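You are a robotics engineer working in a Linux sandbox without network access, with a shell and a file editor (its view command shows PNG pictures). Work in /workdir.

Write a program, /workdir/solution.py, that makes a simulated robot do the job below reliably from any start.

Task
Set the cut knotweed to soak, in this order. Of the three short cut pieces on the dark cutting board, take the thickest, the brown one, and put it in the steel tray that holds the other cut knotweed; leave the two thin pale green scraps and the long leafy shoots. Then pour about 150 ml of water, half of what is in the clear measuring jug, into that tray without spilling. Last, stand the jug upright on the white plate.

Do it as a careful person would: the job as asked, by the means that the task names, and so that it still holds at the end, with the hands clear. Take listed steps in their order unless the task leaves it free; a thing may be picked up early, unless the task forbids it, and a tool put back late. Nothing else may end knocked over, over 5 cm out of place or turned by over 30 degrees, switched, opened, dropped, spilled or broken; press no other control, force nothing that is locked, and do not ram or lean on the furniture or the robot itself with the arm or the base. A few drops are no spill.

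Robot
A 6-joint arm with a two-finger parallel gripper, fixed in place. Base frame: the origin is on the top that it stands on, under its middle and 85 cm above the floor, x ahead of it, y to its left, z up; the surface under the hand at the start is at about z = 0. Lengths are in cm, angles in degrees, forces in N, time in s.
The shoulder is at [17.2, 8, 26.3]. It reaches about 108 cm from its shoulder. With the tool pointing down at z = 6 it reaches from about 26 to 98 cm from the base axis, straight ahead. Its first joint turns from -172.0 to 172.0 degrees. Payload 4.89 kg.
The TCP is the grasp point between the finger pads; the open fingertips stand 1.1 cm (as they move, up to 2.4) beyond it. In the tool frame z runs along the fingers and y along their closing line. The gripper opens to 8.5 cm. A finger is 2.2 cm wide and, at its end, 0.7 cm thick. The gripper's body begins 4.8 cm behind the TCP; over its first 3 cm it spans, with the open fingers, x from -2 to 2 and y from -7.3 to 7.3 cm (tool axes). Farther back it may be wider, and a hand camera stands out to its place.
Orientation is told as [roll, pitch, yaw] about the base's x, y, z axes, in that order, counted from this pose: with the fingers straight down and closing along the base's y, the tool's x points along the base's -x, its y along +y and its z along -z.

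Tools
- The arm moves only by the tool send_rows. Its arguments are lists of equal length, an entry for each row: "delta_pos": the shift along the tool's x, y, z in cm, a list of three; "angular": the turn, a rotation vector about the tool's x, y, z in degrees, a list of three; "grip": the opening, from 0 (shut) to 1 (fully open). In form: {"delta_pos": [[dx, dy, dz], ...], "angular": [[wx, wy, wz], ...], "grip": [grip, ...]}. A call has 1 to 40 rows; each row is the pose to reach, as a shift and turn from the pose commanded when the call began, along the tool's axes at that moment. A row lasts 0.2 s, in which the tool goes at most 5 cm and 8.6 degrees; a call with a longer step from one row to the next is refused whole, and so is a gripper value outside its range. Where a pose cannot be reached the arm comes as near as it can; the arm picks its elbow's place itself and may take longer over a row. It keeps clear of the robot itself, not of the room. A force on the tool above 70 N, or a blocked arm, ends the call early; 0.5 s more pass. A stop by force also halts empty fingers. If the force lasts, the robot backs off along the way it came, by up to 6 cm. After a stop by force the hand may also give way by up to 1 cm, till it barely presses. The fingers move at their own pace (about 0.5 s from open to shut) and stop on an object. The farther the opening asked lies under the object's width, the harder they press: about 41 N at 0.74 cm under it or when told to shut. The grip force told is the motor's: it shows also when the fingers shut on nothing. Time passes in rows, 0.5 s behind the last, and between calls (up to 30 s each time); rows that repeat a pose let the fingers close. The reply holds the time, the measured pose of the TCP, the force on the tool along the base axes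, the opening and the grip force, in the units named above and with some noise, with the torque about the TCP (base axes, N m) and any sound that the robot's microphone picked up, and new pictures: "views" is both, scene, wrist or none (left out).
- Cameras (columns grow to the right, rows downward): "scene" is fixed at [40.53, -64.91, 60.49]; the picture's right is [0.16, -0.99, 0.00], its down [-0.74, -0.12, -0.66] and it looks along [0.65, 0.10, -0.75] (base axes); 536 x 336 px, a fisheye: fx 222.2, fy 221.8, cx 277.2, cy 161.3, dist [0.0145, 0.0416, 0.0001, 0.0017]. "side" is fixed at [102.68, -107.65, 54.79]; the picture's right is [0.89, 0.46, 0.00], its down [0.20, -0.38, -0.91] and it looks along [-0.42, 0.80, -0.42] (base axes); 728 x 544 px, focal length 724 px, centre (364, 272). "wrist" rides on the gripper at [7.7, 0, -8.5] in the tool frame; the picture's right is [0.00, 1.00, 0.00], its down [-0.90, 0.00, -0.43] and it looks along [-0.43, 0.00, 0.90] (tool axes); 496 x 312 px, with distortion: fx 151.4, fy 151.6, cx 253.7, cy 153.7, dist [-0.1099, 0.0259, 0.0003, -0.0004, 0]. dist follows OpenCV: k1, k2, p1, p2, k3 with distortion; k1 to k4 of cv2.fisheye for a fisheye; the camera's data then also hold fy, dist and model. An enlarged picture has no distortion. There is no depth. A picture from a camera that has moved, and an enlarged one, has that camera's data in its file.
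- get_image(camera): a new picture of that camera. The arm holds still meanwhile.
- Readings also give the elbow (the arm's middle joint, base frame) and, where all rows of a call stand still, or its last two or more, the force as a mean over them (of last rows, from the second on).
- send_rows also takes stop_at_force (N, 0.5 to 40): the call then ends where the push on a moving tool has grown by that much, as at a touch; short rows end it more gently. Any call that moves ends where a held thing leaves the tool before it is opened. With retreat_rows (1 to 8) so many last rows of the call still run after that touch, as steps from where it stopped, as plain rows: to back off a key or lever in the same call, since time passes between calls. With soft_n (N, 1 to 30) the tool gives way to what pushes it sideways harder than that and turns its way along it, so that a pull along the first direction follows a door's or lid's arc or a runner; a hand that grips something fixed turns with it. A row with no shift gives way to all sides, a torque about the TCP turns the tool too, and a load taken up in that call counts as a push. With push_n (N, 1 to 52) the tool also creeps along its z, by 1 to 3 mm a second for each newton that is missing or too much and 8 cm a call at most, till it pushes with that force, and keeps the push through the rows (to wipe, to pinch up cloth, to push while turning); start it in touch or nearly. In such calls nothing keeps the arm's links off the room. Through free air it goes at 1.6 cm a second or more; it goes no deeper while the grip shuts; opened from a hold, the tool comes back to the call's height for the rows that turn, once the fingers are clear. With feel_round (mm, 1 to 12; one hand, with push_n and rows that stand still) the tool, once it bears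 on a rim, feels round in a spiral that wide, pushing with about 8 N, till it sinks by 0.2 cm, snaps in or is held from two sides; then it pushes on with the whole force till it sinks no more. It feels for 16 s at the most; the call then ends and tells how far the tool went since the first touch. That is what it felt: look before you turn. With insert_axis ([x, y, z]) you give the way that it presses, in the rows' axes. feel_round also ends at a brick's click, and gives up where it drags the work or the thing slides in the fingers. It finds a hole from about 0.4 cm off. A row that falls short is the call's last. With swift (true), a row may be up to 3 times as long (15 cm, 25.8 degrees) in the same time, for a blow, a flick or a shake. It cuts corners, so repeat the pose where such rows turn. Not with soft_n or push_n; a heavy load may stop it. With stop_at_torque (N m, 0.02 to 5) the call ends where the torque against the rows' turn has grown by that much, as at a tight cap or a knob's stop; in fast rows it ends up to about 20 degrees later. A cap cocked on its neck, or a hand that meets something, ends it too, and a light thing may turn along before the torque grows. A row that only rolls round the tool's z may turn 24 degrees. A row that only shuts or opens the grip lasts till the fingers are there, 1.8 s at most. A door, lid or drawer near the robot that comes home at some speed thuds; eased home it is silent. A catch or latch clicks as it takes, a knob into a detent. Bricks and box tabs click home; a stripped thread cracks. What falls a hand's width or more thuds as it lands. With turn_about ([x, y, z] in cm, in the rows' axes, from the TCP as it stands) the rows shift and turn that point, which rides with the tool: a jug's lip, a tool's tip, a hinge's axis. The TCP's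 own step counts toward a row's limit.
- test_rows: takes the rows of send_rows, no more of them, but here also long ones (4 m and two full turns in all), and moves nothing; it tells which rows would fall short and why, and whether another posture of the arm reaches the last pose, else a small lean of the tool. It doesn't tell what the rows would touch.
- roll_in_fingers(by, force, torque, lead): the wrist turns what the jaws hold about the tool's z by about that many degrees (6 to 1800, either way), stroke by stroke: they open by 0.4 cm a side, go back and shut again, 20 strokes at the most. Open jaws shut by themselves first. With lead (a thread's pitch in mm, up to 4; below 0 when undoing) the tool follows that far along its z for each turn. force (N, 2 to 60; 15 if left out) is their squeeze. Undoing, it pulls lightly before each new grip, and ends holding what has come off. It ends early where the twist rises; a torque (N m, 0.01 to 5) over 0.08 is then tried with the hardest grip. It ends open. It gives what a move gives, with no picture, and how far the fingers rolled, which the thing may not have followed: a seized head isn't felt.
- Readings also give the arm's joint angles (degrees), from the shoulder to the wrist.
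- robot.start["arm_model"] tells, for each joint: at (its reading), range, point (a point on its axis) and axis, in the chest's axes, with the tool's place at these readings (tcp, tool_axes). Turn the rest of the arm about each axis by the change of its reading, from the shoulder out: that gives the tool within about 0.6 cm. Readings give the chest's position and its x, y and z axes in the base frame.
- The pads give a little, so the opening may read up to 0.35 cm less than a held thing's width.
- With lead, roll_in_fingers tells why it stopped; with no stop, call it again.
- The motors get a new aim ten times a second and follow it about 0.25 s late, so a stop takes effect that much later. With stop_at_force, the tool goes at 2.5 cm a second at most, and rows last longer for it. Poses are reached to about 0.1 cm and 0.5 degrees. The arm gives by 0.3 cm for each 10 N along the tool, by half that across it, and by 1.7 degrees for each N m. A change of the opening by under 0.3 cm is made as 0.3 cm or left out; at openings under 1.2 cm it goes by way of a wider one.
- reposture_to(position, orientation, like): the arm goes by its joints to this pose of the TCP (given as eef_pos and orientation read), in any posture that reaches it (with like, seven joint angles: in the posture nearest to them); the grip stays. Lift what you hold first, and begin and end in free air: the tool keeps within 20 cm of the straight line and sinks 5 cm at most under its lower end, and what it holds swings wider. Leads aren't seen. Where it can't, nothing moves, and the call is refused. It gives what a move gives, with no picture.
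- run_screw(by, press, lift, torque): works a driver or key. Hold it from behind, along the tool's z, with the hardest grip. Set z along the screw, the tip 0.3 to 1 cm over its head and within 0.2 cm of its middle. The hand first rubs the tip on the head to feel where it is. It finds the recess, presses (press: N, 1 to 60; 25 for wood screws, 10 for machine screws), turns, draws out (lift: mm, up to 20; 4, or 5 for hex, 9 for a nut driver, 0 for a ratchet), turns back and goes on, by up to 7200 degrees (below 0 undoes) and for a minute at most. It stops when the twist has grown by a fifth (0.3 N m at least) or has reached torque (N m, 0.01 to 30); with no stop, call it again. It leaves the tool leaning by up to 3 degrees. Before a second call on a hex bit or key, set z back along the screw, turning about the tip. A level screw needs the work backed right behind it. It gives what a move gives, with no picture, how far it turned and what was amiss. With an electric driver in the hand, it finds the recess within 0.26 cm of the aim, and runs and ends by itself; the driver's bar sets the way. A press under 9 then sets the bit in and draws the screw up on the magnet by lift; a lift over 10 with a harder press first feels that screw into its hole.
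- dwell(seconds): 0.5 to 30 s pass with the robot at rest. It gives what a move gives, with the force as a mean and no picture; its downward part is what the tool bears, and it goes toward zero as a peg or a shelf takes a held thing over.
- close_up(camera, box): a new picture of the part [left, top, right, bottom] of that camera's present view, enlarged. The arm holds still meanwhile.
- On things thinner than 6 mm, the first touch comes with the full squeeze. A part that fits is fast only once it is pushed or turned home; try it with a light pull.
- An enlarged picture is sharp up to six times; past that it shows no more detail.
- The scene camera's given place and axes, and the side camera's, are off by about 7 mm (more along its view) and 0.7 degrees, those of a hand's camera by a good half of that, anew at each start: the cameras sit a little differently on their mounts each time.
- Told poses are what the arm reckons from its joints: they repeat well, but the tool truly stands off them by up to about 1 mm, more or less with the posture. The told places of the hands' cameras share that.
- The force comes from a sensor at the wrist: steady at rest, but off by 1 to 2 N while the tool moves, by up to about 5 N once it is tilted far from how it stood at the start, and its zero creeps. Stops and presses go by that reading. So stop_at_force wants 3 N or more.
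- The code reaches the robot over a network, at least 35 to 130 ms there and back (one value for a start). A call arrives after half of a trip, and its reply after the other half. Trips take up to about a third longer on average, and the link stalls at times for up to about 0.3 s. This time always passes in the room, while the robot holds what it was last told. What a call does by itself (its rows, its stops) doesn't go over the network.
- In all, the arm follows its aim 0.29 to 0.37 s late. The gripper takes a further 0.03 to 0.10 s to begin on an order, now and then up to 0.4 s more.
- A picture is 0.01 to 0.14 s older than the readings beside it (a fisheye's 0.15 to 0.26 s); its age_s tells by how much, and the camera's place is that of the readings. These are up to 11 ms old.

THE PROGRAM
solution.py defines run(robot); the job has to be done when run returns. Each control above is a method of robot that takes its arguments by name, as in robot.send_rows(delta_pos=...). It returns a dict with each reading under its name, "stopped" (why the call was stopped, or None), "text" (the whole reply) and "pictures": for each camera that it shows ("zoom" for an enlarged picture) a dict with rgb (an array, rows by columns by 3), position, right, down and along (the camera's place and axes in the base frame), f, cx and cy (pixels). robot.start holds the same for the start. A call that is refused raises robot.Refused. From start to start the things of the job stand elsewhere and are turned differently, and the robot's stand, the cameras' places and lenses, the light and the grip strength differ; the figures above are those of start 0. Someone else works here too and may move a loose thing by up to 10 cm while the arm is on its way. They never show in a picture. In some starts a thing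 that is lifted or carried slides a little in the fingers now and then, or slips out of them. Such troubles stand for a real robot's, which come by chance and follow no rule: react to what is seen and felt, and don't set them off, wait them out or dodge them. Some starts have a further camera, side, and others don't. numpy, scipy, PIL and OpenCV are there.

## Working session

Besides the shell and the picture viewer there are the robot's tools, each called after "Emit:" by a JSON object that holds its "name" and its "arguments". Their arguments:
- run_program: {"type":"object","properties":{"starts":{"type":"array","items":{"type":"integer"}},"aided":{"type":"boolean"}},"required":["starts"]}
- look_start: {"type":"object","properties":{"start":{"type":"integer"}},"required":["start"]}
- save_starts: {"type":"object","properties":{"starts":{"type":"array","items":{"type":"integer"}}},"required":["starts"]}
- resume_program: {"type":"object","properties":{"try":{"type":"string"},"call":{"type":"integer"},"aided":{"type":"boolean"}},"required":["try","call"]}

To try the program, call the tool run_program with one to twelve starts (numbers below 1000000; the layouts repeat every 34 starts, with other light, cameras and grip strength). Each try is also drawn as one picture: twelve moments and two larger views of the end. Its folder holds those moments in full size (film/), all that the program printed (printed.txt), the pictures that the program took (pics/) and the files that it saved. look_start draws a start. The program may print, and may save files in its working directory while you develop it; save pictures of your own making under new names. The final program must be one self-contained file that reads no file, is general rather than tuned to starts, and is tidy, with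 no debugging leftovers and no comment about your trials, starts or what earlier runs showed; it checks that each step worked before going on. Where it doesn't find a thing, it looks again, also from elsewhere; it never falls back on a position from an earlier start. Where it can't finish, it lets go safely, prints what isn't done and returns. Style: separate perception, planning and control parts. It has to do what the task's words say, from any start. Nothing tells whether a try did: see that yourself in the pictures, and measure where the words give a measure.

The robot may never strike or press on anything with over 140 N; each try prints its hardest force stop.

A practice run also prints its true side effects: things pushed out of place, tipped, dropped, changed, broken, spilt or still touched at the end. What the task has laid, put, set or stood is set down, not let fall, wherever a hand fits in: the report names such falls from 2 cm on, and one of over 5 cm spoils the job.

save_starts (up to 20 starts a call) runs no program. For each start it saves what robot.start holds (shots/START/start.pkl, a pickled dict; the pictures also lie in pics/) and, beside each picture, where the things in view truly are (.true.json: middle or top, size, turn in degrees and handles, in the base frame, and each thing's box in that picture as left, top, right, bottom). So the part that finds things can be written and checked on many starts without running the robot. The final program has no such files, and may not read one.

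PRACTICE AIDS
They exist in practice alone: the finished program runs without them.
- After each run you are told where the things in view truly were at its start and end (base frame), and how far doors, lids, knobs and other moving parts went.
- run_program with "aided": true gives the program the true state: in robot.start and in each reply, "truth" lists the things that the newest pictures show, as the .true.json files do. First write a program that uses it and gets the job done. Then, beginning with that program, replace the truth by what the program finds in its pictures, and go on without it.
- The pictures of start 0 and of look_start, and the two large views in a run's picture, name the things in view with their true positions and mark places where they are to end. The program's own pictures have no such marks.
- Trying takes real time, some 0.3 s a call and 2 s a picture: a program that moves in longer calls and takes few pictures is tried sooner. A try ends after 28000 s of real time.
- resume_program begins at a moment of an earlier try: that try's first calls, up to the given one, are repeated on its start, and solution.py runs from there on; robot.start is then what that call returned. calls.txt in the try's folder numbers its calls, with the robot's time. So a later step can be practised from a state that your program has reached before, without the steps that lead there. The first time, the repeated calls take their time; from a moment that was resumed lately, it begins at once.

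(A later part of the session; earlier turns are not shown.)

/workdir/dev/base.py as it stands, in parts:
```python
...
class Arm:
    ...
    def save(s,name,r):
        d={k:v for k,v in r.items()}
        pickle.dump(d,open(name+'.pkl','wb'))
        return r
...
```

Emit:
{"name": "run_program", "arguments": {"starts": [200,201,202,203,204,205,206,207,208,209,210,211]}}

```text
start 200: the program ran to its end; ended at 226 s after 96 calls; force stops 0; side effects: none; picture: runs/045_start200/film.png
truly, at the start (base frame, cm): knotweed piece middle [69.8, -36.2, 2.6], turned 28.0 degrees; steel tray middle [79.0, -3.0, 2.6], turned -52.0 degrees; measuring jug middle [60.4, -52.2, 7.3], turned -72.0 degrees; side plate middle [42.2, -36.5, 1.0], turned 145.0 degrees; leafy tip of the split knotweed shoot middle [60.2, 5.1, 2.9], turned 112.0 degrees; leafy tip of the stout knotweed shoot middle [55.1, -1.0, 2.8], turned 134.0 degrees; dish cloth middle [42.7, 25.1, 1.2], its own corners [[42.2, 34.9, 0.1], [50.4, 26.4, 2.3], [51.9, 20.9, 0.1], [40.4, 23.7, 1.2]], 50% lying open; leafy tip of the slender knotweed shoot middle [59.1, -4.7, 3.4], turned 159.0 degrees; sixth length of the stout knotweed shoot middle [58.5, -5.4, 2.6], turned 136.0 degrees; fourth length of the split knotweed shoot middle [63.3, -2.4, 2.5], turned 123.0 degrees; sixth length of the slender knotweed shoot middle [62.3, -6.5, 2.6], turned 152.0 degrees; fifth length of the stout knotweed shoot middle [62.1, -8.7, 2.7], turned 140.0 degrees; kitchen scale middle [24.7, 14.2, 0.9], turned -45.0 degrees; third length of the split knotweed shoot middle [67.0, -7.0, 2.6], turned 131.0 degrees; kitchen scale tare button middle [22.6, 4.2, 1.9], slid to -0.0 (shut 0.0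, open 0.2); fourth length of the slender knotweed shoot middle [66.0, -9.9, 2.5], turned 135.0 degrees
truly, at the end (base frame, cm): knotweed piece middle [75.4, 1.5, 2.0], turned -53.0 degrees; steel tray middle [79.1, -3.0, 2.6], turned -52.0 degrees; measuring jug middle [43.6, -36.1, 7.9], turned 22.0 degrees; side plate middle [42.2, -36.5, 1.0], turned 145.0 degrees; thin knotweed offcut middle [61.8, -20.4, 2.3], turned 126.0 degrees; knotweed stub middle [65.9, -22.1, 2.3], turned 143.0 degrees; cutting board middle [64.4, -14.2, 1.0], turned -51.0 degrees
truly, parts that move: kitchen scale tare button slides from 0 (shut) to 2 (open) mm: -0 at the start, -0 to -0 on the way, -0 at the end
Done. About 163 ml are left in the jug.

start 201: the program ran to its end; ended at 232 s after 97 calls; force stops 0; side effects: none; picture: runs/045_start201/film.png
truly, at the start (base frame, cm): knotweed piece middle [69.2, -28.0, 2.6], turned 1.0 degrees; steel tray middle [79.0, -3.0, 2.6], turned -52.0 degrees; measuring jug middle [69.1, -59.3, 7.3], turned 131.0 degrees; side plate middle [37.0, -33.6, 1.0], turned 120.0 degrees; thin knotweed offcut middle [61.8, -20.4, 2.3], turned 126.0 degrees; leafy tip of the slender knotweed shoot middle [59.1, -4.7, 3.4], turned 159.0 degrees; sixth length of the stout knotweed shoot middle [58.5, -5.4, 2.6], turned 136.0 degrees; fifth length of the stout knotweed shoot middle [62.1, -8.7, 2.7], turned 140.0 degrees; fourth length of the stout knotweed shoot middle [65.5, -11.8, 2.8], turned 133.0 degrees; sixth length of the slender knotweed shoot middle [62.3, -6.5, 2.6], turned 152.0 degrees; leafy tip of the stout knotweed shoot middle [55.1, -1.0, 2.8], turned 134.0 degrees; fifth length of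 the slender knotweed shoot middle [63.9, -7.7, 2.5], turned 135.0 degrees; knotweed stub middle [65.9, -22.1, 2.3], turned 143.0 degrees; fourth length of the slender knotweed shoot middle [66.0, -9.9, 2.5], turned 135.0 degrees; cutting board middle [64.4, -14.2, 1.0], turned -51.0 degrees; third length of the stout knotweed shoot middle [68.8, -15.6, 2.8], turned 130.0 degrees
truly, at the end (base frame, cm): knotweed piece middle [75.6, 1.3, 2.0], turned -52.0 degrees; steel tray middle [79.1, -3.0, 2.6], turned -52.0 degrees; measuring jug middle [38.6, -33.2, 7.9], turned 15.0 degrees; side plate middle [37.0, -33.6, 1.0], turned 120.0 degrees; thin knotweed offcut middle [61.8, -20.4, 2.3], turned 126.0 degrees; knotweed stub middle [65.9, -22.1, 2.3], turned 143.0 degrees; sixth length of the stout knotweed shoot middle [58.5, -5.4, 2.6], turned 136.0 degrees; leafy tip of the slender knotweed shoot middle [59.1, -4.7, 3.4], turned 159.0 degrees; fifth length of the stout knotweed shoot middle [62.1, -8.7, 2.7], turned 140.0 degrees; cutting board middle [64.4, -14.2, 1.0], turned -51.0 degrees; fourth length of the stout knotweed shoot middle [65.5, -11.8, 2.8], turned 133.0 degrees; leafy tip of the stout knotweed shoot middle [55.1, -1.0, 2.8], turned 134.0 degrees; sixth length of the slender knotweed shoot middle [62.3, -6.5, 2.6], turned 152.0 degrees; fifth length of the slender knotweed shoot middle [63.9, -7.7, 2.5], turned 135.0 degrees; third length of the stout knotweed shoot middle [68.8, -15.7, 2.8], turned 130.0 degrees; fourth length of the slender knotweed shoot middle [66.0, -9.9, 2.5], turned 135.0 degrees
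truly, parts that move: induction plate heat dial turns from 210 (shut) to 0 (open) degrees: 210 at the start, 210 to 210 on the way, 210 at the end
Done. About 159 ml are left in the jug.

start 202: the program ran to its end; ended at 189 s after 78 calls; force stops 0; side effects: none; picture: runs/045_start202/film.png
truly, at the start (base frame, cm): knotweed piece middle [55.9, -17.3, 2.6], turned -34.0 degrees; steel tray middle [79.0, -3.0, 2.6], turned -52.0 degrees; measuring jug middle [69.5, -70.6, 7.3], turned 35.0 degrees; side plate middle [47.0, -46.2, 1.0], turned 129.0 degrees; thin knotweed offcut middle [61.8, -20.4, 2.3], turned 126.0 degrees; knotweed stub middle [65.9, -22.1, 2.3], turned 143.0 degrees; fifth length of the stout knotweed shoot middle [62.1, -8.7, 2.7], turned 140.0 degrees; fourth length of the stout knotweed shoot middle [65.5, -11.8, 2.8], turned 133.0 degrees; leafy tip of the slender knotweed shoot middle [59.1, -4.7, 3.4], turned 159.0 degrees; cutting board middle [64.4, -14.2, 1.0], turned -51.0 degrees; sixth length of the stout knotweed shoot middle [58.5, -5.4, 2.6], turned 136.0 degrees; third length of the stout knotweed shoot middle [68.8, -15.6, 2.8], turned 130.0 degrees; sixth length of the slender knotweed shoot middle [62.3, -6.5, 2.6], turned 152.0 degrees; fifth length of the slender knotweed shoot middle [63.9, -7.7, 2.5], turned 135.0 degrees; fourth length of the slender knotweed shoot middle [66.0, -9.9, 2.5], turned 135.0 degrees; third length of the slender knotweed shoot middle [69.1, -13.3, 2.6], turned 130.0 degrees
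truly, at the end (base frame, cm): knotweed piece middle [75.5, 1.4, 2.0], turned -52.0 degrees; steel tray middle [79.1, -3.0, 2.6], turned -52.0 degrees; measuring jug middle [48.3, -45.6, 7.9], turned 30.0 degrees; side plate middle [47.0, -46.2, 1.0], turned 129.0 degrees; thin knotweed offcut middle [61.8, -20.4, 2.3], turned 126.0 degrees; knotweed stub middle [65.9, -22.1, 2.3], turned 143.0 degrees
truly, parts that move: induction plate heat dial turns from 210 (shut) to 0 (open) degrees: 210 at the start, 210 to 210 on the way, 210 at the end
Done. About 158 ml are left in the jug.

start 203: the program ran to its end; ended at 235 s after 96 calls; force stops 0; side effects: none; picture: runs/045_start203/film.png
truly, at the start (base frame, cm): knotweed piece middle [54.6, -11.0, 2.6], turned -175.0 degrees; steel tray middle [82.6, -6.6, 2.6], turned -52.0 degrees; measuring jug middle [71.3, -61.8, 7.3], turned -161.0 degrees; side plate middle [40.0, -44.0, 1.0], turned 46.0 degrees; leafy tip of the stout knotweed shoot middle [58.7, -4.5, 2.8], turned 134.0 degrees; leafy tip of the slender knotweed shoot middle [62.7, -8.2, 3.4], turned 159.0 degrees; sixth length of the stout knotweed shoot middle [62.0, -8.9, 2.6], turned 136.0 degrees; thin knotweed offcut middle [65.3, -23.9, 2.3], turned 126.0 degrees; kitchen scale tare button middle [26.1, 0.6, 1.9], slid to -0.0 (shut 0.0, open 0.2); fifth length of the stout knotweed shoot middle [65.6, -12.2, 2.7], turned 140.0 degrees; sixth length of the slender knotweed shoot middle [65.8, -10.0, 2.6], turned 152.0 degrees
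truly, at the end (base frame, cm): knotweed piece middle [79.1, -2.3, 2.0], turned 127.0 degrees; steel tray middle [82.6, -6.5, 2.6], turned -52.0 degrees; measuring jug middle [41.5, -43.6, 7.9], turned 27.0 degrees; side plate middle [40.0, -44.0, 1.0], turned 46.0 degrees; thin knotweed offcut middle [65.3, -23.9, 2.3], turned 126.0 degrees
truly, parts that move: kitchen scale tare button slides from 0 (shut) to 2 (open) mm: -0 at the start, -0 to -0 on the way, -0 at the end; induction plate heat dial turns from 210 (shut) to 0 (open) degrees: 210 at the start, 210 to 210 on the way, 210 at the end
Done. About 147 ml are left in the jug.

start 204: the program ran to its end; ended at 247 s after 97 calls; force stops 0; side effects: none; picture: runs/045_start204/film.png
truly, at the start (base frame, cm): knotweed piece middle [71.9, -26.2, 2.6], turned -68.0 degrees; steel tray middle [75.5, 0.5, 2.6], turned -52.0 degrees; measuring jug middle [71.5, -68.4, 7.3], turned -130.0 degrees; side plate middle [42.2, -41.0, 1.0], turned 87.0 degrees; thin knotweed offcut middle [58.2, -16.8, 2.3], turned 126.0 degrees; knotweed stub middle [62.4, -18.6, 2.3], turned 143.0 degrees; second length of the stout knotweed shoot middle [68.5, -16.3, 2.8], turned 127.0 degrees; third length of the stout knotweed shoot middle [65.3, -12.1, 2.8], turned 130.0 degrees; second length of the slender knotweed shoot middle [69.7, -14.6, 2.7], turned 131.0 degrees; butt end of the stout knotweed shoot middle [73.8, -21.5, 2.8], turned 141.0 degrees; fourth length of the stout knotweed shoot middle [61.9, -8.3, 2.8], turned 133.0 degrees; third length of the slender knotweed shoot middle [65.6, -9.8, 2.6], turned 130.0 degrees; butt end of the slender knotweed shoot middle [75.1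, -20.1, 2.8], turned 140.0 degrees; cutting board middle [60.9, -10.6, 1.0], turned -51.0 degrees; second length of the split knotweed shoot middle [69.1, -9.1, 2.7], turned 139.0 degrees; fourth length of the slender knotweed shoot middle [62.5, -6.3, 2.5], turned 135.0 degrees
truly, at the end (base frame, cm): knotweed piece middle [72.1, 5.1, 2.0], turned 127.0 degrees; steel tray middle [75.5, 0.5, 2.6], turned -52.0 degrees; measuring jug middle [43.6, -40.5, 7.9], turned 22.0 degrees; side plate middle [42.2, -41.0, 1.0], turned 87.0 degrees; thin knotweed offcut middle [58.2, -16.8, 2.3], turned 126.0 degrees; knotweed stub middle [62.4, -18.6, 2.3], turned 143.0 degrees; cutting board middle [60.9, -10.6, 1.0], turned -51.0 degrees
truly, parts that move: induction plate heat dial turns from 210 (shut) to 0 (open) degrees: 210 at the start, 210 to 210 on the way, 210 at the end; top larder cabinet drawer slides from 0 (shut) to 495 (open) mm: 0 at the start, 0 to 0 on the way, 0 at the end
Done. About 149 ml are left in the jug.

start 205: the program ran to its end; ended at 232 s after 96 calls; force stops 0; side effects: none; picture: runs/045_start205/film.png
truly, at the start (base frame, cm): knotweed piece middle [67.0, -33.3, 2.6], turned -70.0 degrees; steel tray middle [79.0, -3.0, 2.6], turned -52.0 degrees; measuring jug middle [68.6, -70.7, 7.3], turned -46.0 degrees; side plate middle [38.6, -37.0, 1.0], turned -158.0 degrees; leafy tip of the slender knotweed shoot middle [59.1, -4.7, 3.4], turned 159.0 degrees; sixth length of the stout knotweed shoot middle [58.5, -5.4, 2.6], turned 136.0 degrees; leafy tip of the stout knotweed shoot middle [55.1, -1.0, 2.8], turned 134.0 degrees; fifth length of the stout knotweed shoot middle [62.1,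 -8.7, 2.7], turned 140.0 degrees; sixth length of the slender knotweed shoot middle [62.3, -6.5, 2.6], turned 152.0 degrees; fifth length of the slender knotweed shoot middle [63.9, -7.7, 2.5], turned 135.0 degrees; fourth length of the split knotweed shoot middle [63.3, -2.4, 2.5], turned 123.0 degrees; fourth length of the stout knotweed shoot middle [65.5, -11.8, 2.8], turned 133.0 degrees; fifth length of the split knotweed shoot middle [61.6, 0.7, 2.4], turned 113.0 degrees; fourth length of the slender knotweed shoot middle [66.0, -9.9, 2.5], turned 135.0 degrees; thin knotweed offcut middle [61.8, -20.4, 2.3], turned 126.0 degrees; third length of the split knotweed shoot middle [67.0, -7.0, 2.6], turned 131.0 degrees
truly, at the end (base frame, cm): knotweed piece middle [75.4, 1.5, 2.0], turned 128.0 degrees; steel tray middle [79.1, -3.0, 2.6], turned -52.0 degrees; measuring jug middle [40.1, -36.9, 7.9], turned 16.0 degrees; side plate middle [38.6, -37.0, 1.0], turned -158.0 degrees; thin knotweed offcut middle [61.8, -20.4, 2.3], turned 126.0 degrees; knotweed stub middle [65.9, -22.1, 2.3], turned 143.0 degrees; sixth length of the stout knotweed shoot middle [58.5, -5.4, 2.6], turned 136.0 degrees; fifth length of the stout knotweed shoot middle [62.1, -8.7, 2.7], turned 140.0 degrees; cutting board middle [64.4, -14.2, 1.0], turned -51.0 degrees; leafy tip of the slender knotweed shoot middle [59.1, -4.7, 3.4], turned 159.0 degrees; fourth length of the stout knotweed shoot middle [65.5, -11.8, 2.8], turned 133.0 degrees; leafy tip of the stout knotweed shoot middle [55.1, -1.0, 2.8], turned 134.0 degrees; third length of the stout knotweed shoot middle [68.8, -15.7, 2.8], turned 130.0 degrees; sixth length of the slender knotweed shoot middle [62.3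, -6.5, 2.6], turned 152.0 degrees; fifth length of the slender knotweed shoot middle [63.9, -7.7, 2.5], turned 135.0 degrees; fourth length of the slender knotweed shoot middle [66.0, -9.9, 2.5], turned 135.0 degrees
truly, parts that move: induction plate heat dial turns from 210 (shut) to 0 (open) degrees: 210 at the start, 210 to 210 on the way, 210 at the end; top larder cabinet drawer slides from 0 (shut) to 495 (open) mm: 0 at the start, 0 to 0 on the way, 0 at the end
Done. About 163 ml are left in the jug.

start 206: the program ran to its end; ended at 235 s after 98 calls; force stops 0; side effects: none; picture: runs/045_start206/film.png
truly, at the start (base frame, cm): knotweed piece middle [52.9, -17.7, 2.6], turned 53.0 degrees; steel tray middle [82.6, -6.6, 2.6], turned -53.0 degrees; measuring jug middle [81.8, -69.4, 7.3], turned -130.0 degrees; side plate middle [60.7, -59.9, 1.0], turned 36.0 degrees
truly, at the end (base frame, cm): knotweed piece middle [78.9, -2.2, 2.1], turned -52.0 degrees; steel tray middle [82.6, -6.6, 2.6], turned -52.0 degrees; measuring jug middle [62.3, -59.4, 7.9], turned 38.0 degrees; side plate middle [60.7, -59.9, 1.0], turned 36.0 degrees; knotweed stub middle [69.5, -25.7, 2.3], turned 143.0 degrees; thin knotweed offcut middle [65.3, -23.9, 2.3], turned 126.0 degrees
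truly, parts that move: induction plate heat dial turns from 210 (shut) to 0 (open) degrees: 210 at the start, 210 to 210 on the way, 210 at the end
Done. About 146 ml are left in the jug.

start 207: the program ran to its end; ended at 241 s after 97 calls; force stops 0; side effects: none; picture: runs/045_start207/film.png
truly, at the start (base frame, cm): knotweed piece middle [52.8, -13.0, 2.6], turned 124.0 degrees; steel tray middle [79.0, -3.1, 2.6], turned -53.0 degrees; measuring jug middle [73.6, -62.1, 7.3], turned -121.0 degrees; side plate middle [31.6, -31.6, 1.0], turned 165.0 degrees; leafy tip of the slender knotweed shoot middle [59.1, -4.7, 3.4], turned 159.0 degrees; leafy tip of the stout knotweed shoot middle [55.1, -1.0, 2.8], turned 134.0 degrees; sixth length of the stout knotweed shoot middle [58.5, -5.4, 2.6], turned 136.0 degrees; fifth length of the split knotweed shoot middle [61.6, 0.6, 2.4], turned 113.0 degrees; leafy tip of the split knotweed shoot middle [60.2, 5.1, 2.9], turned 112.0 degrees; sixth length of the slender knotweed shoot middle [62.3, -6.5, 2.6], turned 152.0 degrees; fourth length of the split knotweed shoot middle [63.3, -2.4, 2.5], turned 123.0 degrees; fifth length of the stout knotweed shoot middle [62.1, -8.7, 2.7], turned 140.0 degrees; fifth length of the slender knotweed shoot middle [63.9, -7.8, 2.5], turned 135.0 degrees; third length of the split knotweed shoot middle [67.0, -7.0, 2.6], turned 131.0 degrees; fourth length of the slender knotweed shoot middle [66.0, -9.9, 2.5], turned 135.0 degrees; fourth length of the stout knotweed shoot middle [65.5, -11.8, 2.8], turned 133.0 degrees
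truly, at the end (base frame, cm): knotweed piece middle [75.5, 1.3, 2.0], turned -52.0 degrees; steel tray middle [79.1, -3.0, 2.6], turned -52.0 degrees; measuring jug middle [33.4, -31.9, 7.9], turned 6.0 degrees; side plate middle [31.6, -31.6, 1.0], turned 165.0 degrees; thin knotweed offcut middle [61.8, -20.4, 2.3], turned 126.0 degrees; knotweed stub middle [65.9, -22.2, 2.3], turned 143.0 degrees; sixth length of the stout knotweed shoot middle [58.5, -5.4, 2.6], turned 136.0 degrees; leafy tip of the slender knotweed shoot middle [59.1, -4.7, 3.4], turned 159.0 degrees; fifth length of the stout knotweed shoot middle [62.1, -8.7, 2.7], turned 140.0 degrees; cutting board middle [64.4, -14.2, 1.0], turned -51.0 degrees; fourth length of the stout knotweed shoot middle [65.5, -11.8, 2.8], turned 133.0 degrees; leafy tip of the stout knotweed shoot middle [55.1, -1.0, 2.8], turned 134.0 degrees; sixth length of the slender knotweed shoot middle [62.3, -6.5, 2.6], turned 152.0 degrees; fifth length of the slender knotweed shoot middle [63.9, -7.8, 2.5], turned 135.0 degrees; third length of the stout knotweed shoot middle [68.8, -15.7, 2.8], turned 130.0 degrees; fourth length of the slender knotweed shoot middle [66.0, -9.9, 2.5], turned 135.0 degrees
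truly, parts that move: induction plate heat dial turns from 210 (shut) to 0 (open) degrees: 210 at the start, 210 to 210 on the way, 210 at the end; kitchen scale tare button slides from 0 (shut) to 2 (open) mm: -0 at the start, -0 to -0 on the way, -0 at the end
Done. About 146 ml are left in the jug.

start 208: the program ran to its end; ended at 233 s after 97 calls; force stops 0; side effects: none; picture: runs/045_start208/film.png
truly, at the start (base frame, cm): knotweed piece middle [68.7, -35.5, 2.6], turned -4.0 degrees; steel tray middle [82.6, -6.6, 2.6], turned -52.0 degrees; measuring jug middle [65.4, -64.8, 7.3], turned -25.0 degrees; side plate middle [46.8, -48.7, 1.0], turned 68.0 degrees; dish cloth middle [46.2, 21.5, 1.2], its own corners [[45.7, 31.4, 0.1], [53.9, 22.8, 2.3], [55.4, 17.3, 0.1], [43.9, 20.2, 1.2]], 50% lying open; kitchen scale middle [28.3, 10.6, 0.9], turned -45.0 degrees; food waste caddy lid middle [11.9, 25.4, 15.6], turned to -0.0 degrees (shut 0.0, open 108.0); food waste caddy handle middle [17.3, 30.7, 11.5], turned to -94.0 degrees (shut -94.0, open 94.0); leafy tip of the split knotweed shoot middle [63.8, 1.6, 2.9], turned 112.0 degrees; kitchen scale tare button middle [26.1, 0.6, 1.9], slid to -0.0 (shut 0.0, open 0.2); leafy tip of the stout knotweed shoot middle [58.7, -4.5, 2.8], turned 134.0 degrees; fifth length of the split knotweed shoot middle [65.1, -2.9, 2.4], turned 113.0 degrees; dial middle [50.2, 47.4, 9.4], turned to 0.0 degrees (shut 0.0, open 355.0); leafy tip of the slender knotweed shoot middle [62.7, -8.2, 3.4], turned 159.0 degrees; sixth length of the stout knotweed shoot middle [62.0, -8.9, 2.6], turned 136.0 degrees; steel mixing bowl middle [30.4, 42.4, 5.3], turned -45.0 degrees
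truly, at the end (base frame, cm): knotweed piece middle [78.8, -1.7, 2.0], turned -52.0 degrees; steel tray middle [82.6, -6.5, 2.6], turned -52.0 degrees; measuring jug middle [48.5, -48.2, 7.9], turned 27.0 degrees; side plate middle [46.8, -48.7, 1.0], turned 68.0 degrees; thin knotweed offcut middle [65.3, -23.9, 2.3], turned 126.0 degrees; knotweed stub middle [69.5, -25.7, 2.3], turned 143.0 degrees
truly, parts that move: food waste caddy lid turns from 0 (shut) to 108 (open) degrees: -0 at the start, -0 to -0 on the way, -0 at the end; food waste caddy handle turns from -94 (shut) to 94 (open) degrees: -94 at the start, -94 to -94 on the way, -94 at the end; kitchen scale tare button slides from 0 (shut) to 2 (open) mm: -0 at the start, -0 to -0 on the way, -0 at the end; dial turns from 0 (shut) to 355 (open) degrees: 0 at the start, 0 to 0 on the way, 0 at the end; induction plate heat dial turns from 210 (shut) to 0 (open) degrees: 210 at the start, 210 to 210 on the way, 210 at the end
Done. About 150 ml are left in the jug.

start 209: the program ran to its end; ended at 218 s after 96 calls; force stops 0; side effects: none; picture: runs/045_start209/film.png
truly, at the start (base frame, cm): knotweed piece middle [53.7, -9.8, 2.6], turned 23.0 degrees; steel tray middle [79.0, -3.0, 2.6], turned -52.0 degrees; measuring jug middle [69.7, -59.4, 7.3], turned 119.0 degrees; side plate middle [44.9, -41.9, 1.0], turned 52.0 degrees; leafy tip of the stout knotweed shoot middle [55.1, -1.0, 2.8], turned 134.0 degrees; leafy tip of the slender knotweed shoot middle [59.1, -4.7, 3.4], turned 159.0 degrees; sixth length of the stout knotweed shoot middle [58.5, -5.4, 2.6], turned 136.0 degrees; leafy tip of the split knotweed shoot middle [60.2, 5.1, 2.9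], turned 112.0 degrees; fifth length of the split knotweed shoot middle [61.6, 0.7, 2.4], turned 113.0 degrees; sixth length of the slender knotweed shoot middle [62.3, -6.5, 2.6], turned 152.0 degrees; fourth length of the split knotweed shoot middle [63.3, -2.4, 2.5], turned 123.0 degrees; fifth length of the stout knotweed shoot middle [62.1, -8.7, 2.7], turned 140.0 degrees; third length of the split knotweed shoot middle [67.0, -7.0, 2.6], turned 131.0 degrees; fourth length of the slender knotweed shoot middle [66.0, -9.9, 2.5], turned 135.0 degrees; fourth length of the stout knotweed shoot middle [65.5, -11.8, 2.8], turned 133.0 degrees; kitchen scale tare button middle [22.6, 4.2, 1.9], slid to -0.0 (shut 0.0, open 0.2)
truly, at the end (base frame, cm): knotweed piece middle [75.6, 1.4, 2.0], turned -52.0 degrees; steel tray middle [79.1, -3.0, 2.6], turned -52.0 degrees; measuring jug middle [46.2, -41.1, 7.9], turned 32.0 degrees; side plate middle [44.9, -41.9, 1.0], turned 52.0 degrees; thin knotweed offcut middle [61.8, -20.4, 2.3], turned 126.0 degrees; knotweed stub middle [65.9, -22.1, 2.3], turned 143.0 degrees; cutting board middle [64.4, -14.2, 1.0], turned -51.0 degrees; fourth length of the stout knotweed shoot middle [65.5, -11.8, 2.8], turned 133.0 degrees; third length of the stout knotweed shoot middle [68.8, -15.7, 2.8], turned 130.0 degrees; fifth length of the stout knotweed shoot middle [62.1, -8.7, 2.7], turned 140.0 degrees
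truly, parts that move: kitchen scale tare button slides from 0 (shut) to 2 (open) mm: -0 at the start, -0 to -0 on the way, -0 at the end; induction plate heat dial turns from 210 (shut) to 0 (open) degrees: 210 at the start, 210 to 210 on the way, 210 at the end
Done. About 147 ml are left in the jug.

start 210: the program ran to its end; ended at 186 s after 78 calls; force stops 0; side effects: none; picture: runs/045_start210/film.png
truly, at the start (base frame, cm): knotweed piece middle [71.4, -26.8, 2.6], turned -166.0 degrees; steel tray middle [75.5, 0.5, 2.6], turned -52.0 degrees; measuring jug middle [57.3, -59.5, 7.3], turned 42.0 degrees; side plate middle [36.9, -38.3, 1.0], turned 79.0 degrees; thin knotweed offcut middle [58.2, -16.8, 2.3], turned 126.0 degrees; leafy tip of the slender knotweed shoot middle [55.6, -1.1, 3.4], turned 159.0 degrees; fifth length of the stout knotweed shoot middle [58.5, -5.1, 2.7], turned 140.0 degrees; sixth length of the stout knotweed shoot middle [55.0, -1.8, 2.6], turned 136.0 degrees; knotweed stub middle [62.4, -18.6, 2.3], turned 143.0 degrees; fourth length of the stout knotweed shoot middle [61.9, -8.3, 2.8], turned 133.0 degrees; sixth length of the slender knotweed shoot middle [58.7, -2.9, 2.6], turned 152.0 degrees; cutting board middle [60.9, -10.6, 1.0], turned -51.0 degrees; fifth length of the slender knotweed shoot middle [60.4, -4.2, 2.5], turned 135.0 degrees; leafy tip of the stout knotweed shoot middle [51.6, 2.6, 2.8], turned 134.0 degrees; fourth length of the slender knotweed shoot middle [62.5, -6.3, 2.5], turned 135.0 degrees; third length of the stout knotweed shoot middle [65.3, -12.1, 2.8], turned 130.0 degrees
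truly, at the end (base frame, cm): knotweed piece middle [72.1, 4.6, 2.1], turned 127.0 degrees; steel tray middle [75.5, 0.5, 2.6], turned -52.0 degrees; measuring jug middle [38.6, -38.3, 7.9], turned 10.0 degrees; side plate middle [36.9, -38.3, 1.0], turned 79.0 degrees; thin knotweed offcut middle [58.2, -16.8, 2.3], turned 126.0 degrees; knotweed stub middle [62.4, -18.6, 2.3], turned 143.0 degrees; cutting board middle [60.9, -10.6, 1.0], turned -51.0 degrees; fourth length of the stout knotweed shoot middle [61.9, -8.3, 2.8], turned 133.0 degrees; fifth length of the stout knotweed shoot middle [58.5, -5.1, 2.7], turned 140.0 degrees; third length of the stout knotweed shoot middle [65.3, -12.1, 2.8], turned 130.0 degrees; sixth length of the stout knotweed shoot middle [55.0, -1.9, 2.6], turned 136.0 degrees; second length of the stout knotweed shoot middle [68.5, -16.3, 2.8], turned 127.0 degrees; leafy tip of the slender knotweed shoot middle [55.6, -1.1, 3.4], turned 159.0 degrees
truly, parts that move: induction plate heat dial turns from 210 (shut) to 0 (open) degrees: 210 at the start, 210 to 210 on the way, 210 at the end
Done. About 149 ml are left in the jug.

start 211: the program ran to its end; ended at 233 s after 97 calls; force stops 0; side effects: none; picture: runs/045_start211/film.png
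truly, at the start (base frame, cm): knotweed piece middle [53.1, -10.9, 2.6], turned 173.0 degrees; steel tray middle [75.5, 0.5, 2.6], turned -52.0 degrees; measuring jug middle [72.2, -68.1, 7.3], turned 145.0 degrees; side plate middle [32.3, -30.8, 1.0], turned 49.0 degrees
truly, at the end (base frame, cm): knotweed piece middle [71.9, 5.1, 2.0], turned 128.0 degrees; steel tray middle [75.5, 0.5, 2.6], turned -52.0 degrees; measuring jug middle [33.6, -30.5, 7.9], turned 9.0 degrees; side plate middle [32.3, -30.8, 1.0], turned 49.0 degrees
truly, parts that move: induction plate heat dial turns from 210 (shut) to 0 (open) degrees: 210 at the start, 210 to 210 on the way, 210 at the end
Done. About 152 ml are left in the jug.
```

```bash
cd /workdir && cmp solution.py runs/045_start211/solution.py && echo "solution.py is the tested file"; python3 -c "
import glob
from PIL import Image,ImageDraw
o=Image.new('RGB',(1600,750))
for k,d in enumerate(sorted(glob.glob('runs/045_*'))):
    i=Image.open(sorted(glob.glob(d+'/film/*'))[-1]).resize((400,250),Image.LANCZOS); ImageDraw.Draw(i).text((4,236),d[-3:],fill='yellow'); o.paste(i,((k%4)*400,(k//4)*250))
o.save('dev/ends45.png')"
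```

```text
solution.py is the tested file
```

View /workdir/dev/ends45.png

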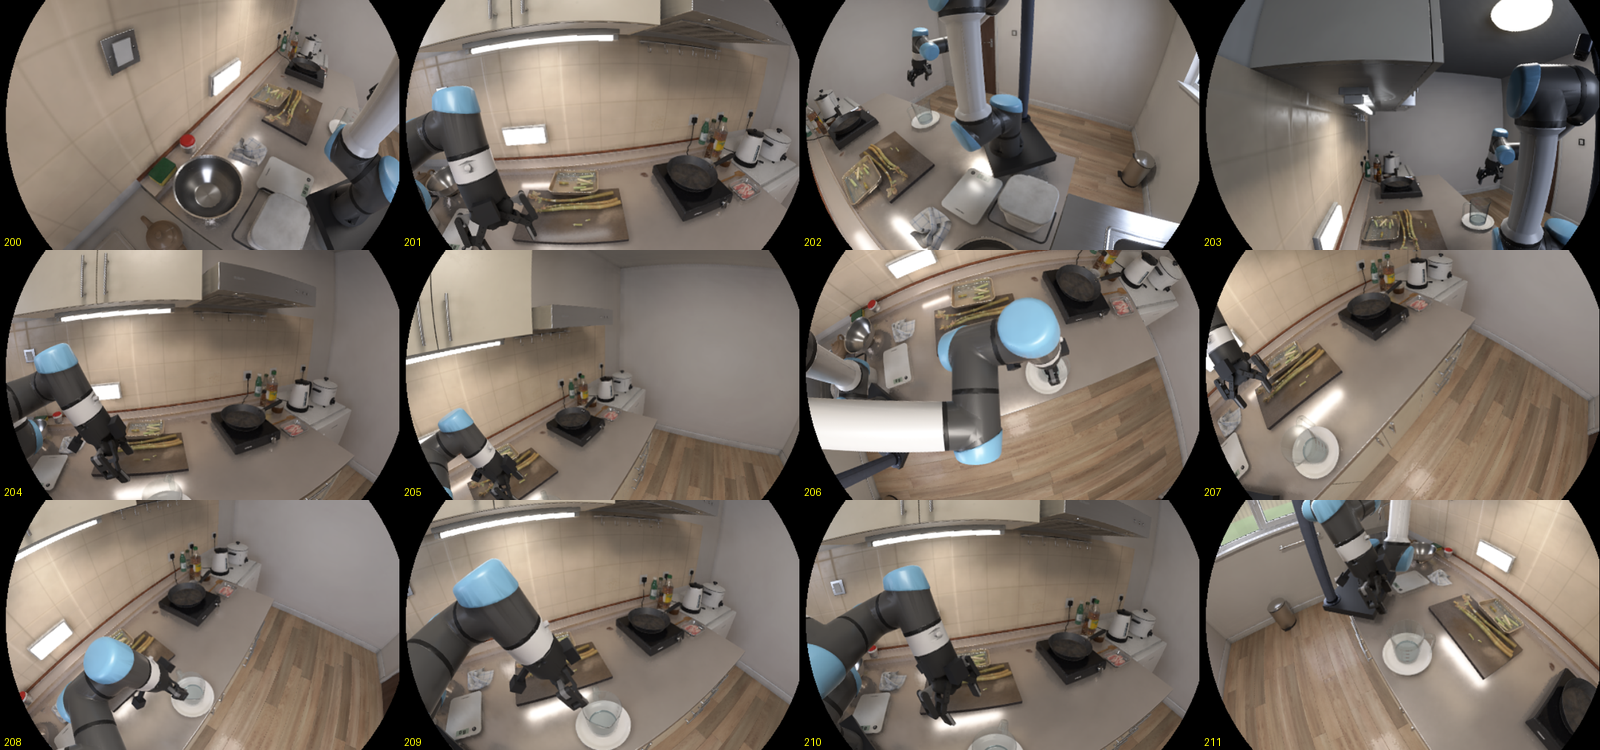

